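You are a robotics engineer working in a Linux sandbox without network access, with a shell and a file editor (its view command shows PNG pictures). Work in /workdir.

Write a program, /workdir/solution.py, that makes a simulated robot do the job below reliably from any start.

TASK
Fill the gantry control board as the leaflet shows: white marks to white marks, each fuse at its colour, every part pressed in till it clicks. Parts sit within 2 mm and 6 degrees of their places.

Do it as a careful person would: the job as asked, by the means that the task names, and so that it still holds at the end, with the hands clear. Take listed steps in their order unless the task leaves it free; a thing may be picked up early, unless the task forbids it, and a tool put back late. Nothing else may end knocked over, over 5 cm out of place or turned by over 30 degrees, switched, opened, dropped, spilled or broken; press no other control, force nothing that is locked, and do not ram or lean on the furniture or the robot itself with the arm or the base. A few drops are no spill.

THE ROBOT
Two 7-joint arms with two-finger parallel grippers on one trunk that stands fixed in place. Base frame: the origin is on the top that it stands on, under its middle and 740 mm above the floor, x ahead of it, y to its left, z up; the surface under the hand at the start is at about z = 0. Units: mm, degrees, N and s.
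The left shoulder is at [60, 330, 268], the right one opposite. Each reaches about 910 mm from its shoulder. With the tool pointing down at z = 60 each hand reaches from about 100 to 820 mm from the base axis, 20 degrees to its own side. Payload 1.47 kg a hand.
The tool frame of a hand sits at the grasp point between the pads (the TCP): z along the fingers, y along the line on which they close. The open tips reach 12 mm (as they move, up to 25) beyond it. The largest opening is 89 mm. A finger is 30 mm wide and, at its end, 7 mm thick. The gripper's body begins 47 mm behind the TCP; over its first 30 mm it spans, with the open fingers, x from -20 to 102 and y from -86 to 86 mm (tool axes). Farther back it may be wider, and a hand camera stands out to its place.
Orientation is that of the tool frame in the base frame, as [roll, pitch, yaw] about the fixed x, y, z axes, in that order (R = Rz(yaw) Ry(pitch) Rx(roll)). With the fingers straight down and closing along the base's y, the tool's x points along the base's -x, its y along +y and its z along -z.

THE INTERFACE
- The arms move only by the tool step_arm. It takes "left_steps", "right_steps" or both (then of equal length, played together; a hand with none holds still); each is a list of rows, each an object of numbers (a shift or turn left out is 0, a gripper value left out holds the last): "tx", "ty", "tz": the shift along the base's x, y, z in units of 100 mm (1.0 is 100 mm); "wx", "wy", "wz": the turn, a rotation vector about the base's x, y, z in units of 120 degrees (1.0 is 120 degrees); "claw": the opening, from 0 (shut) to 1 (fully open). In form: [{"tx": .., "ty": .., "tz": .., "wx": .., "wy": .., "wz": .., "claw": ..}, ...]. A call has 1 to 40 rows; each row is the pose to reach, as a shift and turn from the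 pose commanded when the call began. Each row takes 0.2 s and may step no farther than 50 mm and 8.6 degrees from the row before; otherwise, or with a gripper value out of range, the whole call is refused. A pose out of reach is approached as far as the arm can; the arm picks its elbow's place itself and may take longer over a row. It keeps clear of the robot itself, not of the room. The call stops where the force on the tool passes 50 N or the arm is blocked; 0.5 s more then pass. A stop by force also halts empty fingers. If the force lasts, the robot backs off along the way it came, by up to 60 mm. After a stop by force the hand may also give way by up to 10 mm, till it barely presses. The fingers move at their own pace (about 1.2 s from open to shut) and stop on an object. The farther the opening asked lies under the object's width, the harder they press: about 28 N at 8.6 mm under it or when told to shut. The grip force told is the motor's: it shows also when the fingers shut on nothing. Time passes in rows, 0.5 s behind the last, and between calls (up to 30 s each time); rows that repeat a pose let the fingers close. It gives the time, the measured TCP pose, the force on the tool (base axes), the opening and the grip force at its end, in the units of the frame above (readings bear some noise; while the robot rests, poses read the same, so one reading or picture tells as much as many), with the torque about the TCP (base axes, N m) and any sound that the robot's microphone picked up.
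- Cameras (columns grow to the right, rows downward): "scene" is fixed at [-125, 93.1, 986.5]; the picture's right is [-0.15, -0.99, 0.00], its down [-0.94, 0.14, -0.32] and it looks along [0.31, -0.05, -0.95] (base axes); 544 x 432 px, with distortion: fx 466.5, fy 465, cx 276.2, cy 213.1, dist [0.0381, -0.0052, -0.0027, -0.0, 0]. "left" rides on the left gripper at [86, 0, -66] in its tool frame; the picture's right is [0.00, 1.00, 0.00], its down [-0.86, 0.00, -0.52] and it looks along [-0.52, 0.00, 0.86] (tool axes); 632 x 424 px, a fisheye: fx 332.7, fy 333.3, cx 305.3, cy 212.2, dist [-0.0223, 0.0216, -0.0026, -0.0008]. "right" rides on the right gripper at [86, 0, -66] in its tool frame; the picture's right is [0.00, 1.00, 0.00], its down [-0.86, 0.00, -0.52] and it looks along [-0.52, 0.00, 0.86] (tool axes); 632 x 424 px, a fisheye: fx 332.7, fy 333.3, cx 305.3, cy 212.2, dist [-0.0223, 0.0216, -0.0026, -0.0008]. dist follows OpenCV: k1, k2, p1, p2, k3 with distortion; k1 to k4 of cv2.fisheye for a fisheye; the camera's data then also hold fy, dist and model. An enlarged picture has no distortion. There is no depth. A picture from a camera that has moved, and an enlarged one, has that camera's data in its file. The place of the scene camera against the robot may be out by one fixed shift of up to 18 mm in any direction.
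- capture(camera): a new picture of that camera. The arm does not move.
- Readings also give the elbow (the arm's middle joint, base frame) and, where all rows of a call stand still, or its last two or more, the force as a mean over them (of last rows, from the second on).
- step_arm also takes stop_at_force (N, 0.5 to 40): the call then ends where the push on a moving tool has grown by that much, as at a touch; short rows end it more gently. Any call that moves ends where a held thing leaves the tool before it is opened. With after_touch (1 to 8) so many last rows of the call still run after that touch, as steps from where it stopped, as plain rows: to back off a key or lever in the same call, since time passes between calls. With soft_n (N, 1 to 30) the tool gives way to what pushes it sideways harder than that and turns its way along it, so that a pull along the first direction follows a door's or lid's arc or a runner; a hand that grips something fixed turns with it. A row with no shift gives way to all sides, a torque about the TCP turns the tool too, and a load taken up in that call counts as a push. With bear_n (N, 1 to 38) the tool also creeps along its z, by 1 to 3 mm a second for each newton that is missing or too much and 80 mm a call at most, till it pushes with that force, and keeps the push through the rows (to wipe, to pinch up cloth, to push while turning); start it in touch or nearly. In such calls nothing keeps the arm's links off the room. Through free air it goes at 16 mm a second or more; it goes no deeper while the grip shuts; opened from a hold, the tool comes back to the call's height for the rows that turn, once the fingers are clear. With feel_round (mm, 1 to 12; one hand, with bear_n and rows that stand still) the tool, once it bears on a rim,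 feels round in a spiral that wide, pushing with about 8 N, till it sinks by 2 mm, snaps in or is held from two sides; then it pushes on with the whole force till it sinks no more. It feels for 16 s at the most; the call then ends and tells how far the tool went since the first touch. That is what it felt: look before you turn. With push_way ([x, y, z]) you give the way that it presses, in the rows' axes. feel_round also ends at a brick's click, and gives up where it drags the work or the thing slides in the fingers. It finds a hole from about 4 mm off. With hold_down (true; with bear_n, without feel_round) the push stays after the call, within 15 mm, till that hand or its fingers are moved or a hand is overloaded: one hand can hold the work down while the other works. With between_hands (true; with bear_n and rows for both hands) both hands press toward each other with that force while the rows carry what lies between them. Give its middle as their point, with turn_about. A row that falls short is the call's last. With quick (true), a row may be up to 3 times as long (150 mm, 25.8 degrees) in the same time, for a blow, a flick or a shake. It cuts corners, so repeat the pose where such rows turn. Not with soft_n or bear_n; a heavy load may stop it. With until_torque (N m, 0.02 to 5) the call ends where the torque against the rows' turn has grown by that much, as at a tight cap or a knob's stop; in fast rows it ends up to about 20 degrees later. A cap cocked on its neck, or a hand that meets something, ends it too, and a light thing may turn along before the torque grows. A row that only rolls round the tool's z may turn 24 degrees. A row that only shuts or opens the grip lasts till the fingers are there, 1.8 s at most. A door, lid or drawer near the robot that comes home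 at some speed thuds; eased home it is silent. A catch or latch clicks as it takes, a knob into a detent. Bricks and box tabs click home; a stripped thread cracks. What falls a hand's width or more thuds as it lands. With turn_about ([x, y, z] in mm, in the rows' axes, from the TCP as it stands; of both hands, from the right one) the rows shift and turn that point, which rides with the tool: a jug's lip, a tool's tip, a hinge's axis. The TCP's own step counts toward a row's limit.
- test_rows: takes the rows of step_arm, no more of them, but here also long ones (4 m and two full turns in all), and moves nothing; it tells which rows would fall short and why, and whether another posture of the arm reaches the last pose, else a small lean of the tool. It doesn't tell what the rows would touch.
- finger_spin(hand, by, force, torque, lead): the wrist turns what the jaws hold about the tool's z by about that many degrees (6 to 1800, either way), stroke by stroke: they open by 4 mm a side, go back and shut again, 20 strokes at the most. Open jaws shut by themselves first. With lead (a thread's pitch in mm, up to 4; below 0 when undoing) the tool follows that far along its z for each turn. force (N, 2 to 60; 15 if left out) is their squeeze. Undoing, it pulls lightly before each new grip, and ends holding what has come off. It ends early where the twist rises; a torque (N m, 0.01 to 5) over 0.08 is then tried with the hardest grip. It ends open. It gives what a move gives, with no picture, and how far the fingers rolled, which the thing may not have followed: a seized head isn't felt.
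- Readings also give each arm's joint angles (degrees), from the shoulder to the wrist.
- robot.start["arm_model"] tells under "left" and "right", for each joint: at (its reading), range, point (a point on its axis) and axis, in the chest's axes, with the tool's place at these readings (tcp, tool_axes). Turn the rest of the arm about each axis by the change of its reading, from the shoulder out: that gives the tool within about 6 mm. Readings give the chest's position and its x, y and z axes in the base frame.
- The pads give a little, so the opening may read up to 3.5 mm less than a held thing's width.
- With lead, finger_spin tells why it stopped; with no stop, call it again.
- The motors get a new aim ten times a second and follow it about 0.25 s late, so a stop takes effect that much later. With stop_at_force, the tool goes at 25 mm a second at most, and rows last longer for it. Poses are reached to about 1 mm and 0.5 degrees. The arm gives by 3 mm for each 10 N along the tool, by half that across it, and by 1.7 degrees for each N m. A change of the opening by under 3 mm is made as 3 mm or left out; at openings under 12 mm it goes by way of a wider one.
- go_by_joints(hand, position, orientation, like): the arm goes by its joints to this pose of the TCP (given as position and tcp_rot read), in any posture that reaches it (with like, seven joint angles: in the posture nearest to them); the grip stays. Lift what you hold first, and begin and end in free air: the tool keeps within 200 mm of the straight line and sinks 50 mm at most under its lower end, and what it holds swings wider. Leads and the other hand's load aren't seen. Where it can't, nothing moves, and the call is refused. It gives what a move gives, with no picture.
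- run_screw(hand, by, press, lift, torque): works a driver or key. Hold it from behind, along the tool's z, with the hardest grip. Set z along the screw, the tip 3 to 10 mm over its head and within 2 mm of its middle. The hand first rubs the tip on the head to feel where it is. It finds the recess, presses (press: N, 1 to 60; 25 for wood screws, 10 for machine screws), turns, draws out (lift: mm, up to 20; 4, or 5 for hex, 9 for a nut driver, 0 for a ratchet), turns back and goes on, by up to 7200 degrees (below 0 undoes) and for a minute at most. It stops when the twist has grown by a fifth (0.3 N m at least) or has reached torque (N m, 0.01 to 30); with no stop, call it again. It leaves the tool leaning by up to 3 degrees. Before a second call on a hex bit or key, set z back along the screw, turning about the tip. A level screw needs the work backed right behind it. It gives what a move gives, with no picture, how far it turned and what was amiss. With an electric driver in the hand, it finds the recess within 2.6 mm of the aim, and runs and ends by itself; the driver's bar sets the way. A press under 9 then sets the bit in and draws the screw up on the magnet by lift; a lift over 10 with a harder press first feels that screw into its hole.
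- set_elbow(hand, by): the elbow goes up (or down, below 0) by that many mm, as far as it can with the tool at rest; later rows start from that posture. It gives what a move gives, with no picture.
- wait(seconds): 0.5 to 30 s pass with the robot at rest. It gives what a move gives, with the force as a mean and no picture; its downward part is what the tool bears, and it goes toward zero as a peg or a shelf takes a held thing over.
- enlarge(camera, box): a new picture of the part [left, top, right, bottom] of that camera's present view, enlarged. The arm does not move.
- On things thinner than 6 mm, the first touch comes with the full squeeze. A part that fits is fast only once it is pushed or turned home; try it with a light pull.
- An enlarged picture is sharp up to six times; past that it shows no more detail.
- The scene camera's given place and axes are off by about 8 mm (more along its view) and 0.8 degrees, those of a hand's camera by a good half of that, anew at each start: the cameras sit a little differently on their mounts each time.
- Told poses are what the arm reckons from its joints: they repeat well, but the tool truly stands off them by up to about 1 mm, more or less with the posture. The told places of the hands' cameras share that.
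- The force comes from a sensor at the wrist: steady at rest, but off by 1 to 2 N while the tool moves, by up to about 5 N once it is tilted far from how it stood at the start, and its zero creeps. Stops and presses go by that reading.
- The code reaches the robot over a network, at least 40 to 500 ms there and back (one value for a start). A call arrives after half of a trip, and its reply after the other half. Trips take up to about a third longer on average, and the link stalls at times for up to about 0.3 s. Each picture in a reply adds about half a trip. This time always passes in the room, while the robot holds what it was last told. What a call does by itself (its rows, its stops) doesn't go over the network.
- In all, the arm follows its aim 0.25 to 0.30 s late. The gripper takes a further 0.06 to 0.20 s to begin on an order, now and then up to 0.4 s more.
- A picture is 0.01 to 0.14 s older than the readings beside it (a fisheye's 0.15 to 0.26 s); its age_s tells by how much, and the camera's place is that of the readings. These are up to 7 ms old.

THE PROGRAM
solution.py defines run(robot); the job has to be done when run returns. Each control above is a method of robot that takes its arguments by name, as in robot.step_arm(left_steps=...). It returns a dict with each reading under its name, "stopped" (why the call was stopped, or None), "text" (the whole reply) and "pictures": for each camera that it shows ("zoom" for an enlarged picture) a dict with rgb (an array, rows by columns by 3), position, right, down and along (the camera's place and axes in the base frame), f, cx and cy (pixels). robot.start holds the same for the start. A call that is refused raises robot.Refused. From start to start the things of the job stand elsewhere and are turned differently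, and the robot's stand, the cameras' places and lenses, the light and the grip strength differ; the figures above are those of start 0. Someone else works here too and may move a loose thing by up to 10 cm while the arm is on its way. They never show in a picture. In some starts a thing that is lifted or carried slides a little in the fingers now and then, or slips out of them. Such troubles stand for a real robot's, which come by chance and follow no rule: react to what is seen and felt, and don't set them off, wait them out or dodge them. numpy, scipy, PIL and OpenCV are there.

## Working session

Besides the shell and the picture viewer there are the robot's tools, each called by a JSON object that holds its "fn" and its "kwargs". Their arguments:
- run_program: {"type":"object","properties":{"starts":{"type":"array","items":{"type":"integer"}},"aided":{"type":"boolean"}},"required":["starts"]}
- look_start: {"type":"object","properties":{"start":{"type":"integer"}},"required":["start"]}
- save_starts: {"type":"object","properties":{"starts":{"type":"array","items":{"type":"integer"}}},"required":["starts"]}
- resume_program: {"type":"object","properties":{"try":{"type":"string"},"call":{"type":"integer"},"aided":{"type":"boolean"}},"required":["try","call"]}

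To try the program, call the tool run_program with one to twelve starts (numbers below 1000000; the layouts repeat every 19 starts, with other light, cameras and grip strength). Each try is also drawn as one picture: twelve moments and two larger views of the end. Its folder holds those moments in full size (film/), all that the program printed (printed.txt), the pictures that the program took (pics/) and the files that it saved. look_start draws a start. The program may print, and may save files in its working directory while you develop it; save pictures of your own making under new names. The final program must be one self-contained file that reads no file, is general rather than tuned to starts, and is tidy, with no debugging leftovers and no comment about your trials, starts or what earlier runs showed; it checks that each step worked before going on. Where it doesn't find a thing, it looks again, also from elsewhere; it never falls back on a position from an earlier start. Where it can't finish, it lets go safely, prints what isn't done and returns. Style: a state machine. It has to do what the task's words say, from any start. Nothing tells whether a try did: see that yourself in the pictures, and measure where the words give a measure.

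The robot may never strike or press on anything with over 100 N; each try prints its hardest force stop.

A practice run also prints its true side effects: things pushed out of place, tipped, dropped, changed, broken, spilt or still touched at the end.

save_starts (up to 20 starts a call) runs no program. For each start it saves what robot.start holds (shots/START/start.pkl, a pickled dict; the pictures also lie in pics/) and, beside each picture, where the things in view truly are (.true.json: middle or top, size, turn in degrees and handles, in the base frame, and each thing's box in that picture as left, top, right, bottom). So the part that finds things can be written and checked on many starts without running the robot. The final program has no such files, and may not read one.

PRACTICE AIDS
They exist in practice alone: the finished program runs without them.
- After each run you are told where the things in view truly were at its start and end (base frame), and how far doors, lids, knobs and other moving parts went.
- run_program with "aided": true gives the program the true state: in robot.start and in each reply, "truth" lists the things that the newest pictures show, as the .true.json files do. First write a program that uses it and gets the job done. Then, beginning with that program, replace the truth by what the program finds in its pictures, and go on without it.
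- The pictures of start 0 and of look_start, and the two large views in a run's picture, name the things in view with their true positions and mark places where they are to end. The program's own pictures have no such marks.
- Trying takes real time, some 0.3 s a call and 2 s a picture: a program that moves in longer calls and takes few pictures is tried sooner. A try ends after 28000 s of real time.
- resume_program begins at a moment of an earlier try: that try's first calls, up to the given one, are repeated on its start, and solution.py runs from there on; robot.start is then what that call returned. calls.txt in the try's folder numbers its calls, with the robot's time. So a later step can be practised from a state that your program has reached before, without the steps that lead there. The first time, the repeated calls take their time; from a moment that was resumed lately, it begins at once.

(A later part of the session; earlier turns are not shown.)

```bash
cd /workdir; cat src/f_rig.py src/g_bench.py
```

```text
# ------------------------------------------------------------ the controls

class Trouble(Exception):
    """A step did not work as planned."""


class Refusal(Trouble):
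    """The robot would not make a move."""


class Stopped(Trouble):
    """A move was cut short by a force or by a part that left the fingers."""


def works(step, *arguments):
    """Try a step that has alternatives. A move that was cut short is still a trouble."""
    try:
        step(*arguments)
    except Stopped:
        raise
    except Trouble:
        return False
    return True


def pose_arguments(pose):
    with warnings.catch_warnings():
        warnings.simplefilter('ignore')
        angles = Rotation.from_matrix(pose[:3, :3]).as_euler('xyz', degrees=True)
    return {'position': pose[:3, 3].tolist(), 'orientation': angles.tolist()}


class Rig:
    """The robot's controls and cameras in terms of poses, and what it last reported."""

    def __init__(self, robot):
        self.robot, self.reading = robot, dict(robot.start)
        self.arms = {hand: Arm(hand, robot.start) for hand in HANDS}
        self.lenses = {hand: robot.start['pictures'][hand] for hand in HANDS}
        self.aim = {hand: self.tool(hand) for hand in HANDS}
        self.mount = {hand: inverse(self.tool(hand)) @ told_camera(self.lenses[hand]) for hand in HANDS}
        self.correction = {hand: np.eye(4) for hand in HANDS}
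        self.at_rest, self.clicks = True, 0

    def tool(self, hand):
        rotation = Rotation.from_euler('xyz', self.reading[hand + '_tcp_rot'], degrees=True)
        return frame(rotation.as_matrix(), self.reading[hand + '_position'])

    def camera(self, hand):
        return self.tool(hand) @ self.mount[hand] @ self.correction[hand]

    def joints(self, hand):
        return np.array(self.reading[hand + '_joint angles'], float)

    def opening(self, hand):
        return float(self.reading[hand + '_gripper_width'])

    def call(self, control, **arguments):
        try:
            reply = getattr(self.robot, control)(**arguments)
        except self.robot.Refused as refusal:
            raise Refusal(f'{control} was refused: {refusal}') from None
        self.reading.update(reply)
        self.clicks += any(word in str(reply.get('heard')) for word in ('snap', 'click'))
        return reply

    def rest(self):
        if not self.at_rest:
            self.call('wait', seconds=0.5)
            self.at_rest = True

    def rows(self, hand, pose, pace):
        """The rows of a straight way from the commanded pose, of at most pace mm each."""
        start = self.aim[hand]
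        way = untwist(frame(pose[:3, :3] @ start[:3, :3].T, (pose - start)[:3, 3]))
        count = int(np.clip(np.ceil(max(norm(way[:3]) / pace, norm(way[3:]) / 6)), 1, 36))
        scaled = way / np.repeat((100, 120), 3)
        return [dict(zip(('tx', 'ty', 'tz', 'wx', 'wy', 'wz'), (scaled * (i + 1) / count).tolist()))
                for i in range(count)]

    def step(self, hand, rows, pose=None, **options):
        """Play rows that end at this pose. Tells why they were stopped, if they were."""
        stopped = self.call('step_arm', **{hand + '_steps': rows}, **options)['stopped']
        self.at_rest = False
        self.aim[hand] = self.tool(hand) if stopped or pose is None else pose
        return stopped

    def glide(self, hand, pose, pace=30.0):
        """Go straight to a pose through free air."""
        stopped = self.step(hand, self.rows(hand, pose, pace), pose)
        self.check_arrival(hand, pose, stopped)

    def feel(self, hand, pose, force=4.0, pace=4.0):
        """Go straight to a pose, but stop at a touch. Tells whether there was one."""
        stopped = self.step(hand, self.rows(hand, pose, pace), pose, stop_at_force=force)
        if not stopped:
            self.check_arrival(hand, pose, None)
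        return bool(stopped)

    def bear(self, hand, force, rows, **options):
        """Press straight down with a force for a number of rows. Tells whether something clicked."""
        clicks = self.clicks
        self.step(hand, [{'tz': 0.0}] * rows, bear_n=force, push_way=(-Z).tolist(), **options)
        return self.clicks > clicks

    def swing(self, hand, pose, joints):
        """Go to a pose by the joints."""
        stopped = self.call('go_by_joints', hand=hand, like=joints.tolist(), **pose_arguments(pose))['stopped']
        self.at_rest, self.aim[hand] = False, pose
        self.check_arrival(hand, pose, stopped)

    def check_arrival(self, hand, pose, stopped):
        distance, angle = gap(self.tool(hand), pose)
        if stopped or distance > 3.0 or angle > 2.0:
            self.aim[hand] = self.tool(hand)
            if stopped:
                raise Stopped(f'the {hand} hand was {stopped}')
            raise Trouble(f'the {hand} hand ends {distance:.0f} mm from its aim')

    def reaches(self, hand, pose):
        """Whether the robot can go straight to this pose without meeting itself."""
        reply = self.robot.test_rows(**{hand + '_steps': self.rows(hand, pose, 15.0)})
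        return 'every row is in reach' in reply['text']

    def grip(self, hand, opening):
        """Open or shut the fingers, and tell how far apart they end."""
        row = {'claw': float(np.clip(opening / FULL_OPENING, 0, 1))}
        self.step(hand, [row, row], self.aim[hand])
        return self.opening(hand)

    def pixel(self, hand, point):
        """Where a point shows in a hand's fisheye picture."""
        lens, local = self.lenses[hand], apply(inverse(self.camera(hand)), point)
        angle = np.arctan2(norm(local[:2]), local[2])
        bent = angle * (1 + np.asarray(lens['dist']) @ angle ** np.arange(2, 9, 2))
        return bent * unit(local[:2]) * (lens['f'], lens['fy']) + (lens['cx'], lens['cy'])

    def look(self, hand, point, radius):
        """An enlarged picture of what lies within a radius of a point."""
        self.rest()
        lens = self.lenses[hand]
        size = np.array(lens['rgb'].shape[1::-1])
        half = np.minimum(lens['f'] * np.arctan2(radius, norm(point - self.camera(hand)[:3, 3])), size / 2)
        middle = np.clip(self.pixel(hand, point), half, size - half)
        box = np.r_[middle - half, middle + half].round().astype(int).tolist()
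        picture = self.call('enlarge', camera=hand, box=box)['pictures']['zoom']
        fingers = (finger_shape(self.opening(hand)), self.tool(hand))
        return View(picture, self.camera(hand), [fingers])


# ------------------------------------------------ the table and the way over it

@dataclass(eq=False)
class Part:
    kind: Kind
    pose: np.ndarray
    worth: float = 1.0
    support: float = 1.0

    @property
    def middle(self):
        return apply(self.pose, self.kind.shape.middle)

    @property
    def boxes(self):
        return posed(self.pose, self.kind.shape.boxes)


@dataclass
class Bench:
    """What is known to be on the table."""
    board: np.ndarray = None
    leaflet: np.ndarray = None
    holder: np.ndarray = None
    loose: list = field(default_factory=list)
    doubtful: list = field(default_factory=list)
    seated: dict = field(default_factory=dict)

    def tall_things(self):
        leaflet = block((380, 900), about(2000), (0, 270)) if self.leaflet is None else posed(self.leaflet, LEAFLET_BOXES)
        return np.vstack([MAST, leaflet] + ([] if self.board is None else [posed(shift(*self.board[:3, 3]), SURROUNDINGS)]))

    def floor(self, point):
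        """The height of what a thing at this point would lie on."""
        for pose, half, height in ((self.board, (80, 120), BOARD_TOP), (self.holder, HOLDER.high[:2], HOLDER.high[2])):
            if pose is not None and (np.abs(apply(inverse(pose), point)[:2]) < half).all():
                return height
        return 0.0

    def grounded(self, part):
        """The part with its lowest point on the floor, if it seems to be near it."""
        hull = apply(part.pose, part.kind.shape.hull)
        lowest = hull[hull[:, 2].argmin()]
        above = min((lowest[2] - floor for floor in (0.0, self.floor(lowest), self.floor(part.middle))), key=abs)
        return replace(part, pose=moved(part.pose, -above * Z)) if abs(above) < 3.5 else part

    def obstacles(self, but=None):
        boxes = [TABLE, self.tall_things()]
        boxes += [part.boxes for part in (*self.loose, *self.seated.values()) if part is not but]
        boxes += [posed(pose, own) for pose, own in ((self.board, BOARD_BOXES), (self.holder, HOLDER.boxes))
                  if pose is not None]
        return np.vstack(boxes)


def gaps_to(boxes, obstacles, far):
    """The gap between a set of boxes and each obstacle, or far where it is larger."""
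    near = (point_gaps(boxes[:, :3], obstacles) - np.linalg.norm(boxes[:, 3:6], axis=1)[:, None]) < far
    gaps = np.full(len(obstacles), float(far))
    if near.any():
        gaps[near.any(0)] = np.minimum(box_gaps(boxes[near.any(1)], obstacles[near.any(0)]).min(0), far)
    return gaps


def least_gap(boxes, obstacles, far=60.0):
    return gaps_to(boxes, obstacles, far).min()


def ball_gap(first, first_radii, second, second_radii):
    return (np.linalg.norm(first[:, None] - second, axis=2) - first_radii[:, None] - second_radii).min()


def hand_boxes(opening):
    return np.vstack([finger_boxes(opening, opening), palm_boxes(opening)])


OPEN_HAND = hand_boxes(FULL_OPENING)


class Mover:
    """Plans and makes the arms' moves through free air."""

    # An idle arm waits turned a little or far outward, whichever leaves the other one room.
    PARKED = np.array([[-20.0, -30, 0, 130, 0, 80, 0], [-100.0, -30, 0, 130, 0, 80, 0]])
    READY = np.array([30.0, -25, 0, 120, 0, 85, 0])
    AIR = 12.0
    CRUISING_HEIGHT = 60.0

    def __init__(self, rig, bench):
        self.rig, self.bench = rig, bench
        self.held = {hand: None for hand in HANDS}
        self.postures = {}

    def body(self, hand):
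        """The boxes of a hand and of what it holds, in the tool's frame."""
        boxes = hand_boxes(self.rig.opening(hand))
        return boxes if self.held[hand] is None else np.vstack([boxes, self.held[hand].boxes])

    def arm_room(self, hand, joints):
        """How far the links of an arm stay from the table and the tall things on it."""
        arm = self.rig.arms[hand]
        things = np.vstack([self.bench.tall_things(), block((-300, 900), about(2000), (-100, 35))])
        moving = arm.ball_links >= 3
        return (point_gaps(arm.balls(joints)[moving], things).min(1) - arm.radii[moving]).min()

    def own_room(self, hand, joints, body):
        """How far a hand and its forearm stay from that arm's foot and upper arm."""
        arm = self.rig.arms[hand]
        balls, inner, outer = arm.balls(joints), arm.ball_links <= 2, arm.ball_links >= 5
        return min(ball_gap(balls[inner], arm.radii[inner], balls[outer], arm.radii[outer]),
                   (point_gaps(balls[inner], posed(arm.pose(joints), body)).min(1) - arm.radii[inner]).min())

    def room_between(self, hand, joints, body, other_joints, other_body):
        """How far the links of each arm stay from the other arm and its hand."""
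        arm, other = self.rig.arms[hand], self.rig.arms[OTHER[hand]]
        balls, other_balls = arm.balls(joints), other.balls(other_joints)
        return min(ball_gap(balls, arm.radii, other_balls, other.radii),
                   (point_gaps(balls, posed(other.pose(other_joints), other_body)).min(1) - arm.radii).min(),
                   (point_gaps(other_balls, posed(arm.pose(joints), body)).min(1) - other.radii).min())

    def posture(self, hand, pose, body):
        """Joint angles for a pose while the other arm is parked, and a cost for how near
        they come to the joints' limits and the arms to each other; or None."""
        arm, key = self.rig.arms[hand], (hand, *(pose[:3, 3] // 20), *(10 * pose[:3, :3]).round().ravel())
        if key not in self.postures:
            self.postures[key] = arm.solve(pose)
        joints = None if self.postures[key] is None else arm.solve(pose, self.postures[key])
        if joints is None or self.arm_room(hand, joints) < self.AIR / 2:
            return None
        own = self.own_room(hand, joints, body)
        between = max(self.room_between(hand, joints, body, parked, OPEN_HAND) for parked in self.PARKED)
        if own < -10 or between < 2:
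            return None
        spare = np.minimum(joints - arm.limits[:, 0], arm.limits[:, 1] - joints)
        cramped = np.maximum(0, 1 - spare / (30, 15, 30, 12, 30, 20, 35))
        tight = np.maximum(0, [(20 - own) / 10, (25 - between) / 10, min(25 - joints[5], 40) / 20])
        return joints, 3 * cramped @ cramped + tight @ tight

    def way_test(self, hand, start, end):
        """A test of whether the arm can swing between two postures on its way from start to end. It has to
        keep off what is known, and above what else may lie about but for a steep way up and down."""
        arm, other = self.rig.arms[hand], OTHER[hand]
        body, other_body = self.body(hand), self.body(other)
        obstacles = np.vstack([self.bench.obstacles(), posed(self.rig.tool(other), other_body)])
        ends = [posed(arm.pose(joints), body) for joints in (start, end)]

        def room(joints):
            return np.r_[gaps_to(posed(arm.pose(joints), body), obstacles, self.AIR + 2),
                         self.arm_room(hand, joints), self.own_room(hand, joints, body),
                         self.room_between(hand, joints, body, self.rig.joints(other), other_body)]

        def high_enough(joints):
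            boxes = posed(arm.pose(joints), body)
            allowed = [box_gaps(at, TABLE)[:, 0] - 10 + 1.2 * np.linalg.norm((boxes - at)[:, :2], axis=1) for at in ends]
            return (box_gaps(boxes, TABLE)[:, 0] > np.minimum(np.minimum(*allowed), self.CRUISING_HEIGHT)).all()

        def is_free(first, second):
            count = int(np.abs((second - first) * (1, 1, 1, 1, 0.6, 0.6, 0.3)).max() / 2) + 3
            samples = np.linspace(first, second, count)[1:]
            return all((room(joints) > needed).all() and high_enough(joints) for k in (3, 1, 2, 0) for joints in samples[k::4])

        needed = np.minimum(np.minimum(room(start), room(end)) - 1, self.AIR)
        return is_free

    def stops_near(self, hand, pose, joints):
        """Poses, with their joint angles, that may lead into or out of a pose: above it, behind it and toward the open."""
        arm = self.rig.arms[hand]
        slant = Z + unit((arm.pose(self.READY) - pose)[:3, 3] * (1, 1, 0))
        poses = [moved(pose, way) for way in (50 * Z, 130 * Z, -60 * pose[:3, 2], 40 * slant, 100 * slant)]
        return [stop for stop in ((pose, arm.solve(pose, joints)) for pose in poses) if stop[1] is not None]

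    def route(self, hand, pose, joints):
        """The quickest chain of stops, each a pose with its joint angles, that leads to a pose in free air."""
        arm, start = self.rig.arms[hand], (self.rig.aim[hand], self.rig.joints(hand))
        ready = [np.r_[first, self.READY[1:6], last] for first in (self.READY[0], -30) for last in (start[1][6], joints[6])]
        stops = [start, *self.stops_near(hand, *start), *((arm.pose(at), at) for at in ready),
                 *self.stops_near(hand, pose, joints), (pose, joints)]
        angles = np.array([stop[1] for stop in stops])
        seconds = 1 + np.abs(angles[:, None] - angles).max(2) / 40
        test = self.way_test(hand, start[1], joints)
        is_free = lru_cache(None)(lambda a, b: test(angles[a], angles[b]))
        while True:
            before, chain = dijkstra(seconds, indices=0, return_predecessors=True)[1], [len(stops) - 1]
            while chain[0] > 0:
                chain.insert(0, before[chain[0]])
            if chain[0] < 0:
                raise Trouble(f'the {hand} hand has no free way to {pose[:3, 3].round()}')
            blocked = next((leg for leg in zip(chain, chain[1:]) if not is_free(*leg)), None)
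            if blocked is None:
                return [stops[i] for i in chain[1:]]
            seconds[blocked] = np.inf

    def swing(self, hand, pose, joints):
        """Go one leg by the joints; in halves where it bends far or is refused, and a short piece then straight."""
        arm, now = self.rig.arms[hand], self.rig.joints(hand)
        path = np.array([arm.pose(at)[:3, 3] for at in np.linspace(now, joints, 13)])
        chord = np.linspace(path[0], path[-1], 13)
        if np.linalg.norm(path - chord, axis=1).max() < 150 and path[:, 2].min() > chord[:, 2].min() - 30:
            try:
                return self.rig.swing(hand, pose, joints)
            except Refusal:
                if np.abs(joints - now).max() < 20:
                    if not self.rig.reaches(hand, pose):
                        raise
                    return self.rig.glide(hand, pose)
        self.swing(hand, arm.pose((now + joints) / 2), (now + joints) / 2)
        return self.swing(hand, pose, joints)

    def travel(self, hand, pose, joints):
        """Take a hand to a pose while the other arm stays where it is."""
        for stop in self.route(hand, pose, joints):
            self.swing(hand, *stop)

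    def park(self, hand, joints=PARKED[0]):
        now = self.rig.joints(hand)
        joints = np.r_[joints[:6], np.clip(now[6], -60, 60)]
        if np.abs(now - joints).max() > 8:
            self.travel(hand, self.rig.arms[hand].pose(joints), joints)

    def go(self, hand, pose, joints):
        """Park the other arm out of the way, and take a hand to a pose."""
        other, body = OTHER[hand], self.body(hand)
        parked = max(self.PARKED, key=lambda parked: min(self.room_between(hand, joints, body, parked, OPEN_HAND), 50)
                     - abs(parked[0] - self.rig.joints(other)[0]) / 20)
        if not works(self.park, other, parked):
            self.park(hand)
            self.park(other, parked)
        self.travel(hand, pose, joints)

    def sight_is_free(self, hand, joints, eye, target):
        line = np.linspace(target, eye, 16)[1:-2]
        arms = [(self.rig.arms[hand], joints), (self.rig.arms[OTHER[hand]], self.PARKED[0])]
        things = MAST if self.bench.leaflet is None else self.bench.tall_things()
        return (point_gaps(line, things).min() > 5
                and all(ball_gap(line, np.zeros(len(line)), arm.balls(at), arm.radii) > 10 for arm, at in arms))

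    def face(self, hand, target, distance, slants=(0, 15, 30), bearings=range(0, 360, 60), rolls=range(0, 360, 45)):
        """Turn a hand's camera on a point from a distance. It looks down at one of the
        slants, from one of the bearings; a roll is the heading of the picture's rows."""
        body, now, obstacles = self.body(hand), self.rig.joints(hand), self.bench.obstacles()
        options = []
        for slant in slants:
            if len(options) > 2 and min(option[0] for option in options) < slant / 10:
                break
            for bearing, roll in itertools.product(bearings if slant else (0,), rolls):
                eye = target + distance * unit(Z + np.tan(np.radians(slant)) * level(bearing))
                pose = axes(level(roll), target - eye, eye) @ turn(X, 6) @ inverse(CAMERA_IN_TOOL)
                posture = least_gap(posed(pose, body), obstacles) > self.AIR and self.posture(hand, pose, body)
                if posture and self.own_room(hand, posture[0], body) > 25:
                    joints, strain = posture
                    hidden = not self.sight_is_free(hand, joints, eye, target)
                    options.append((strain + np.abs(joints - now).max() / 200 + slant / 10 + 5 * hidden, pose, joints))
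        for _, pose, joints in sorted(options, key=lambda option: option[0])[:3]:
            if works(self.go, hand, pose, joints):
                return
        raise Trouble(f'the {hand} camera cannot be turned on {target.round()}')
```

```bash
cd /workdir; cat src/h_finding.py
```

```text
# ---------------------------------------------------------- finding things

LEAST_WORTH, SURE_WORTH = 0.22, 0.36
TONE_AXES = np.array([[0.3, 0.3, 0.3], [0.707, -0.707, 0], [0.408, 0.408, -0.816]], np.float32)


def tones(rgb):
    """Brightness and two colour figures, to which exposure and colour cast only add constants."""
    return np.log(np.asarray(rgb, np.float32) + 10) @ TONE_AXES.T


def tone_of(colour):
    return tones(PALETTE[colour]) - tones(PALETTE['table'])


def shrunk(view, point, half, pixel):
    """The tones of a square round a point, in pixels of this many mm and half of them each
    way, and a mask that is 0 where the view ends or something known stands in front."""
    step, centre = view.scale(point) * pixel, view.project(point)
    grid = centre + step * np.stack(np.meshgrid(*2 * [np.arange(-half, half + 1)]), -1)
    soft = cv2.GaussianBlur(view.rgb, (0, 0), 0.45 * step) if step > 1.5 else view.rgb
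    clear = ((grid >= 0) & (grid <= view.size - 1)).all(2).astype(np.float32)
    for outline in view.outlines_before(point):
        cv2.fillConvexPoly(clear, cv2.convexHull(np.round((outline - centre) / step + half).astype(np.int32)), 0)
    return tones(view.sample(soft, grid)), clear


def table_tone(image):
    """The commonest dull tone of a picture."""
    flat = image.reshape(-1, 3)
    return np.median(flat[np.argsort(np.linalg.norm(flat[:, 1:], axis=1))[:max(len(flat) // 2, 1)]], axis=0)


def correlations(image, clear, drawings, masks):
    """How well each drawing agrees, inside its mask, with each window of an image where that is clear."""
    size = (int(np.sqrt(masks.shape[1])),) * 2
    masks = masks / masks.sum(1, keepdims=True)
    weighted = drawings.transpose(0, 2, 1) * masks[:, None]

    def windows(values):
        return np.lib.stride_tricks.sliding_window_view(values, size, (0, 1)).reshape(-1, masks.shape[1])

    seen, valid = windows(image * clear[..., None]), np.ones_like(masks[:1]) if clear.all() else windows(clear)
    share = valid @ masks.T + 1e-6
    seen_mean = (seen @ masks.T).reshape(-1, 3, len(masks)) / share[:, None]
    drawn_mean = (valid @ weighted.reshape(-1, masks.shape[1]).T).reshape(len(valid), -1, 3).transpose(0, 2, 1) / share[:, None]
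    agreement = seen.reshape(len(seen) // 3, -1) @ weighted.reshape(len(masks), -1).T / share - (seen_mean * drawn_mean).sum(1)
    seen_spread = np.maximum(windows((image ** 2).sum(2) * clear) @ masks.T / share - (seen_mean ** 2).sum(1), 0) + 0.002
    drawn_spread = np.maximum(valid @ ((drawings ** 2).sum(2) * masks).T / share - (drawn_mean ** 2).sum(1), 0) + 1e-4
    scale = np.sqrt(np.sqrt(seen_spread * drawn_spread) * (seen_spread + drawn_spread) / 2)
    return agreement / scale * np.sqrt(np.minimum(share / 0.6, 1))


def likeness(view, shape, poses, slack, detail=16):
    """Compare a view with drawings of a shape at poses that share its middle, each shifted by up to slack
    mm. Gives each pose's best correlation and the pixel where its middle then shows."""
    middle, pixel = apply(poses[0], shape.middle), shape.span / detail
    half, reach, step = int(detail) + 3, int(np.ceil(slack / pixel)), view.scale(middle) * pixel
    size, centre = 2 * half + 1, view.project(middle)
    image, clear = shrunk(view, middle, half + reach, pixel)
    outside = clear > 0
    outside[2:-2, 2:-2] = False
    rim = image[outside] if outside.any() else image[0]
    table = table_tone(rim)
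    ground = np.exp(np.linalg.solve(TONE_AXES, np.median(rim, axis=0) - table + tones(PALETTE['table']))) - 10
    blank = np.tile(np.r_[np.maximum(ground, 0), 0].astype(np.float32), (4 * size, 4 * size, 1))
    drawings, masks = [], []
    for pose in poses:
        shade = 0.7 + 0.3 * np.maximum(shape.face_normals @ pose[2, :3], -0.5)
        values = np.c_[shape.face_colours * shade[:, None], np.ones(len(shade))].tolist()
        pixels = 4 * ((view.project(apply(pose, shape.face_corners)) - centre) / step + half) + 1.5
        canvas = shape.paint(blank.copy(), pixels, apply(inverse(pose), view.eye), values)
        canvas = cv2.GaussianBlur(cv2.resize(canvas, (size, size), interpolation=cv2.INTER_AREA), (3, 3), 0.55)
        drawings.append(tones(canvas[..., :3]).reshape(-1, 3))
        masks.append(np.minimum(cv2.blur(canvas[..., 3], (7, 7)) * 3, 1).ravel())
    scores = correlations(image - table, clear, np.array(drawings), np.array(masks))
    rows, columns = np.divmod(scores.argmax(0), 2 * reach + 1)
    return scores.max(0), centre + step * (np.c_[columns, rows] - reach)


def about_middle(shape, rotation, middle):
    """The pose with this rotation that puts a shape's middle at a point."""
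    return placed(rotation, middle) @ frame(None, -shape.middle)


def tipped(up):
    """A rotation that turns this direction of a shape upward."""
    return inverse(axes(X if abs(up[0]) < 0.9 else -Z, up))


def best_matches(view, shape, rotations, middle, slack, count, detail=16):
    """The poses that look most like what a view shows near a point; seen from above, they keep its height."""
    scores, pixels = likeness(view, shape, [about_middle(shape, r, middle) for r in rotations], slack, detail)
    chosen = []
    for i in np.argsort(-scores):
        if len(chosen) < count and all(gap(rotations[i], rotations[j])[1] > 25 for j in chosen):
            chosen.append(i)
    if lean(view.eye - middle) < 60:
        places = view.at_height(pixels, middle[2])
    else:
        places = view.eye + unit(view.rays(pixels)) * norm(middle - view.eye)
    return [(scores[i], about_middle(shape, rotations[i], places[i])) for i in chosen]


def strength_of(image, colour):
    """How much each pixel's tones look like a colour."""
    chroma, wanted = (image - table_tone(image))[..., 1:], tone_of(colour)[1:]
    if colour == 'black':
        return -1.3 * image[..., 0] - 2 * np.maximum(np.linalg.norm(chroma, axis=2) - 0.15, 0)
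    way = unit(wanted)
    return np.clip((chroma @ way - 1.2 * np.abs(chroma @ (-way[1], way[0]))) / (0.6 * norm(wanted)), 0, 1)


def blobs(view, colours, size, least=0.12):
    """The spots of these colours, about this many mm wide, that a view shows: their
    places a little above the table and their strengths, the strongest first."""
    width = size * view.scale(view.at_height(view.size / 2, 0))
    zoom = min(10.0 / width, 1.0)
    image, width = tones(cv2.resize(view.rgb, None, fx=zoom, fy=zoom, interpolation=cv2.INTER_AREA)), width * zoom
    strength = np.max([strength_of(image, colour) for colour in colours], axis=0).astype(np.float32)
    spot = cv2.GaussianBlur(strength, (0, 0), 0.3 * width) - cv2.GaussianBlur(strength, (0, 0), 0.9 * width)
    rows, columns = np.nonzero((spot == cv2.dilate(spot, np.ones((int(width) | 1,) * 2))) & (spot > least))
    order = np.argsort(-spot[rows, columns])
    pixels = (np.c_[columns, rows][order] + 0.5) * view.size[0] / image.shape[1] - 0.5
    return zip(view.at_height(pixels, 10), spot[rows, columns][order])


def on_level(pose, sink=0.3):
    """The stiffness for a thing that may only slide and turn on what it stands on."""
    return spring((6, 6, sink), (0.3, 0.3, 8), pose)


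def find_flat(views, shape):
    """The pose of a large thing that lies flat on the table, or None."""
    matches, fits = [], []
    for view in views:
        middle = view.at_height(view.size / 2, shape.middle[2])
        turns = [turn(Z, a) for a in range(0, 360, 10)]
        matches += [(*match, view) for match in best_matches(view, shape, turns, middle, 130, 2, shape.span // 9)]
    for _, pose, view in sorted(matches, key=lambda match: -match[0])[:5]:
        turns = [turn(Z, heading(pose[:3, 0]) + a) for a in range(-10, 11, 2)]
        score, pose = best_matches(view, shape, turns, apply(pose, shape.middle), 20, 1, 40)[0]
        fit = fit_edges([view], shape, pose, on_level(pose, 4), (5, 3, 1.5, 1))
        fits.append((fit.support * score * view.shows(apply(pose, shape.points)).mean(), fit.pose))
    worth, pose = max(fits, key=lambda fit: fit[0])
    return pose if worth > 0.1 else None


def find_leaflet(views):
    """The pose of the leaflet, from the long step in brightness along its lower edge; or None."""
    cell, xs, ys = 3.0, np.arange(300, 760, 3.0), np.arange(-520, 720, 3.0)
    grid = np.stack(np.meshgrid(xs, ys, [0.0], indexing='ij'), -1).reshape(-1, 3)
    total, count = np.zeros((len(xs), len(ys)), np.float32), np.zeros((len(xs), len(ys)), np.float32)
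    for view in views:
        image = tones(view.sample(view.smooth, view.project(grid).reshape(len(xs), len(ys), 2)))
        colourful = np.maximum(np.linalg.norm((image - table_tone(image))[..., 1:], axis=2) - 0.25, 0)
        paper = 1.3 * image[..., 0] + 2 * image[..., 2] - 3 * colourful
        seen = cv2.erode(view.shows(grid).reshape(total.shape).astype(np.uint8), np.ones((9, 3)), borderValue=0)
        ahead = np.minimum(np.roll(paper, -1, 0), np.roll(paper, -3, 0))
        total += seen * np.clip(ahead - np.maximum(np.roll(paper, 1, 0), np.roll(paper, 3, 0)), 0, 0.3) / 0.3
        count += seen
    step, yaws, scores = total / np.maximum(count, 1), np.arange(-30, 31), []
    for yaw in yaws:
        kernel = np.zeros((101, 161), np.float32)
        for along in np.arange(-CARD_SIZE[1] / 2 - 24, CARD_SIZE[1] / 2 + 25, cell):
            row, column = np.round(along / cell * level(yaw + 90)[:2]).astype(int) + (50, 80)
            kernel[row, column] += cell / (CARD_SIZE[1] if abs(along) <= CARD_SIZE[1] / 2 else -60)
        scores.append(cv2.filter2D(step, -1, kernel, borderType=cv2.BORDER_CONSTANT))
    scores, fits = np.array(scores), []
    for _ in range(3):
        yaw, row, column = np.unravel_index(scores.argmax(), scores.shape)
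        pose = shift(xs[row], ys[column]) @ turn(Z, yaws[yaw]) @ CARD_IN_LEAFLET
        fit = fit_edges(views, CARD, pose, on_level(pose), (8, 4))
        sides = [edges.match(fit.pose, 3.0)[1][edges.points[:, 0] > 10]
                 for edges in (Edges(view, CARD, fit.pose, 4) for view in views) if len(edges.index)]
        fits.append((scores.max() * np.concatenate([[0], *sides]).mean(), fit.pose @ inverse(CARD_IN_LEAFLET)))
        scores[:, max(row - 12, 0):row + 13] = 0
    worth, pose = max(fits, key=lambda fit: fit[0])
    return pose if worth > 0.15 else None


def judged(views, kind, fit):
    """A fitted part, with how well its colours and edges agree with the views (0 to 1)."""
    alike = np.mean([likeness(view, kind.shape, [fit.pose], 0.1, 22)[0][0] for view in views])
    support = fit.support if len(views) == 1 else np.mean(
        [fit_edges([view], kind.shape, fit.pose, spring(0.5, 0.01), (0.8,)).support for view in views])
    return Part(kind, fit.pose, max(alike, 0) * support, support)


def part_at_rest(view, kind, pixel, bench, slack=9.0):
    """The part, lying or standing in a usual way, that best explains a view near a pixel."""
    shape, floor, matches = kind.shape, bench.floor(view.at_height(pixel, 12)), []
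    rests = [(up, floor - ((shape.hull - shape.middle) @ up).min()) for up in kind.rests]
    if floor == HOLDER.high[2]:
        rests.append((Z, floor + shape.middle[2]))
    for up, height in rests:
        rotations = [turn(Z, a) @ tipped(up) for a in range(0, 360, 12)]
        matches += best_matches(view, shape, rotations, view.at_height(pixel, height), slack, 2)
    best = sorted(matches, key=lambda match: -match[0])[:3]
    fits = []
    for score, pose in best:
        if score > max(0.42, best[0][0] - 0.08):
            rotations = [turn(Z, a) @ placed(pose, (0, 0, 0)) for a in range(-9, 10, 3)]
            pose = best_matches(view, shape, rotations, apply(pose, shape.middle), 1.5, 1, 28)[0][1]
            fits.append(fit_edges([view], shape, pose, resting(Part(kind, pose)), (1.4, 0.8, 0.5)))
    return max((judged([view], kind, fit) for fit in fits), key=lambda part: part.worth, default=None)


def meeting_point(views, pixels):
    """The point that lies nearest to the rays through a pixel of each view."""
    across = [np.eye(3) - np.outer(ray, ray) for ray in (unit(view.rays(pixel)) for view, pixel in zip(views, pixels))]
    return np.linalg.solve(sum(across), sum(matrix @ view.eye for matrix, view in zip(across, views)))


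def part_anyhow(views, kind, middle):
    """The part, turned in any way, that best explains two views near a point."""
    shape, fits, tried = kind.shape, [], []
    ups = [level(137.5 * i) * np.sqrt(1 - z * z) + z * Z for i, z in enumerate(np.linspace(-0.98, 0.98, 70))]
    rotations = [turn(Z, a) @ tipped(up) for up in ups if len(kind.turns) == 1 or up[1] > -0.1 for a in range(0, 360, 20)]
    found = [likeness(view, shape, [about_middle(shape, r, middle) for r in rotations], 8, 13) for view in views]
    for i in np.argsort(-sum(scores for scores, _ in found)):
        if len(tried) < 6 and all(gap(rotations[i], other)[1] > 25 for other in tried):
            tried.append(rotations[i])
            pose = about_middle(shape, rotations[i], meeting_point(views, [pixels[i] for _, pixels in found]))
            fits.append(fit_edges(views, shape, pose, spring(4, 15), (2.5, 1.8, 1.2, 0.8, 0.5)))
    return max((judged(views, kind, fit) for fit in fits), key=lambda part: part.worth)


def stripe_scores(view, pose, rolls):
    """How well the capacitor's sleeve shows its stripe after each of these rolls (in steps
    of 3 degrees): from 2 where it plainly does to -2 where it does not; 0 where that side is hidden."""
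    normals = np.array([level(a) for a in range(0, 360, 3)])[:, None]
    points = apply(pose, 9.1 * normals + np.arange(2, 30)[:, None] * Z)
    seen = (unit(view.eye - points) * (normals @ pose[:3, :3].T)).sum(2) > 0.25
    seen &= view.shows(points.reshape(-1, 3)).reshape(seen.shape)
    red, _, blue = np.log(view.sample(view.smooth, view.project(points)) + 10).transpose(2, 0, 1)

    def evidence(values, valid):
        return (np.clip(values, -1, 1) * valid).sum(1) / np.maximum(valid.sum(1), 10)

    pale = evidence(np.minimum((blue - red + 0.25) / 0.1, (blue - 3.8) / 0.3), seen)
    step, both = np.roll(blue, -1, 0) - np.roll(blue, 1, 0), np.roll(seen, -1, 0) & np.roll(seen, 1, 0)
    rising, falling = (evidence((way * step - 0.22) / 0.22, both) for way in (1, -1))
    inside = (np.asarray(rolls)[:, None] + np.arange(STRIPE[0], STRIPE[1] + 1, 3)) // 3 % 120
    broken = np.maximum(np.maximum(rising, falling), 0)[inside[:, 3:-3]].max(1)
    return pale[inside].mean(1) + (rising[inside[:, 0]] + falling[inside[:, -1]]) / 2 - broken


def rolled(views, part, stiffness, expected=None):
    """A round part turned about its axis as its stripe, or else its pins, show it. A pose
    that it is expected to have settles what the views leave open."""
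    rolls = np.arange(-180, 180, 3)
    scores = sum(stripe_scores(view, part.pose, rolls) for view in views)
    if expected is not None:
        scores += 0.6 * np.exp(-(wrap(rolls - heading(part.pose[:3, :3].T @ expected[:3, 0])) / 20) ** 2)
    best = scores.argmax()
    likely = [turn(Z, roll) for roll in rolls[(scores > scores[best] - 0.1) & ((rolls - rolls[best]) % 15 == 0)]]
    fits = [fit_edges(views, part.kind.shape, part.pose @ roll, turned_stiffness(stiffness, roll), (0.9, 0.5)) for roll in likely]
    return judged(views, part.kind, max(fits, key=lambda fit: fit.support))


def measure(views, kind, middle, bench):
    """The part near a point, from close views of it; or None."""
    guesses = [part for part in (part_at_rest(view, kind, view.project(middle), bench) for view in views) if part]
    settled = [judged(views, kind, fit_edges(views, kind.shape, part.pose, resting(part))) for part in guesses]
    best = max(settled, key=lambda part: part.worth, default=Part(kind, about_middle(kind.shape, np.eye(4), middle), 0.0))
    if len(views) > 1:
        askew = [judged(views, kind, fit_edges(views, kind.shape, best.pose, spring(4, 15)))]
        if best.worth < 0.6:
            askew.append(part_anyhow(views, kind, middle))
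        best = max([best] + [part for part in askew if part.worth > best.worth + 0.06], key=lambda part: part.worth)
    if kind.round:
        best = rolled(views, best, loose_in_roll(best, spring(1, 2)))
    return best if best.worth > SURE_WORTH else None


def followed(view, part, stiffness, rotations, slack):
    """A part fitted anew near its expected pose, from which it may have turned by one of these rotations."""
    shape, fits = part.kind.shape, []
    matches = best_matches(view, shape, [rotation @ placed(part.pose, (0, 0, 0)) for rotation in rotations], part.middle, slack, 2, 26)
    for pose in [part.pose] + [pose for _, pose in matches]:
        fits.append(fit_edges([view], shape, pose, stiffness, (1.6, 0.9, 0.5)))

    def likelihood(found):
        astray = (found.middle - part.middle) @ part.pose[:3, :3]
        return found.worth * np.exp(-astray @ stiffness[:3, :3] @ astray / 50)

    best = max((judged([view], part.kind, fit) for fit in fits), key=likelihood)
    return rolled([view], best, stiffness, part.pose) if part.kind.round else best


def loose_in_roll(part, stiffness):
    """The stiffness with a round part left free to turn about its axis."""
    if part.kind.round:
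        stiffness[5, :] = stiffness[:, 5] = 0
        stiffness[5, 5] = 1 / 20 ** 2
    return stiffness


def resting(part):
    """The stiffness for a part at rest."""
    return loose_in_roll(part, on_level(part.pose, 0.5))


def spots_of(view, kind, others):
    """The spots in a view that have the colour of a kind of part and are none of these others."""
    return [(spot, strength) for spot, strength in blobs(view, kind.colours, 1.1 * kind.shape.span)
            if view.shows(spot + 0.7 * kind.shape.span * np.array([X, Y, -X, -Y])).all()
            and all(norm((spot - other.middle)[:2]) > 12 for other in others)]


def find_parts(view, kinds, bench):
    """The parts of these kinds that a view seems to show."""
    parts = [part_at_rest(view, kind, view.project(spot), bench, 0.45 * kind.shape.span)
             for kind in kinds for spot, _ in spots_of(view, kind, bench.seated.values())[:18]]
    return [part for part in parts if part and part.worth > LEAST_WORTH]


def distinct(parts):
    """Of sightings that overlap, only the best."""
    kept = []
    for part in sorted(parts, key=lambda part: -part.worth):
        if all(norm((part.middle - other.middle)[:2]) > 0.42 * (part.kind.shape.span + other.kind.shape.span) for other in kept):
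            kept.append(part)
    return kept


def sight_board(view, board, rough):
    """A fit of the board in one view; a rough guess of its pose may be some centimetres off."""
    if not rough:
        return fit_edges([view], BOARD, board, spring(2, 0.5), (1.5, 0.8, 0.5))
    turns, middle = [turn(Z, heading(board[:3, 0]) + a) for a in (-2, 0, 2)], apply(board, BOARD.middle)
    guesses = [best_matches(view, COARSE_BOARD, turns, middle + dz * Z, 22, 1, 44)[0] for dz in (-9, 0, 9)]
    return fit_edges([view], BOARD, max(guesses, key=lambda guess: guess[0])[1], spring(6, 0.7), (4, 2.5, 1.5, 0.8, 0.5))


def calibrate(views, board):
    """The board's pose and each camera's error on its mount, from views of the board (with their
    hands) whose cameras stand as told. Each arm may also misjudge its own place a little."""
    def unpack(values):
        return shift(*values[:2]) @ turn(Z, values[2]), dict(zip(HANDS, values[3:].reshape(2, 9)))

    def misfits(values):
        pose, errors = unpack(values)
        apart = [untwist(inverse(moved(told, errors[hand][6:]) @ twist(errors[hand]) @ seen) @ pose)
                 for hand, told, seen in sights]
        return np.r_[(np.array(apart) / np.repeat((0.25, 0.12), 3)).ravel(),
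                     values[3:] / np.tile((5, 5, 9, 0.5, 0.5, 0.5, 0.7, 0.7, 0.1), 2)]

    cameras, values = [view.camera for _, view in views], np.r_[board[:2, 3], heading(board[:3, 0]), np.zeros(18)]
    for rough in (True, False, False):
        (board, errors), sights = unpack(values), []
        for (hand, view), told in zip(views, cameras):
            view.camera = moved(told, errors[hand][6:]) @ twist(errors[hand])
            fit = sight_board(view, board, rough)
            if fit.support > 0.35:
                sights.append((hand, told, inverse(view.camera) @ fit.pose))
        if any(sum(sight[0] == hand for sight in sights) < 2 for hand in HANDS):
            raise Trouble('the cameras do not see the board well')
        values = least_squares(misfits, values, loss='soft_l1').x
    board, errors = unpack(values)
    return board, {hand: twist(errors[hand]) for hand in HANDS}
```

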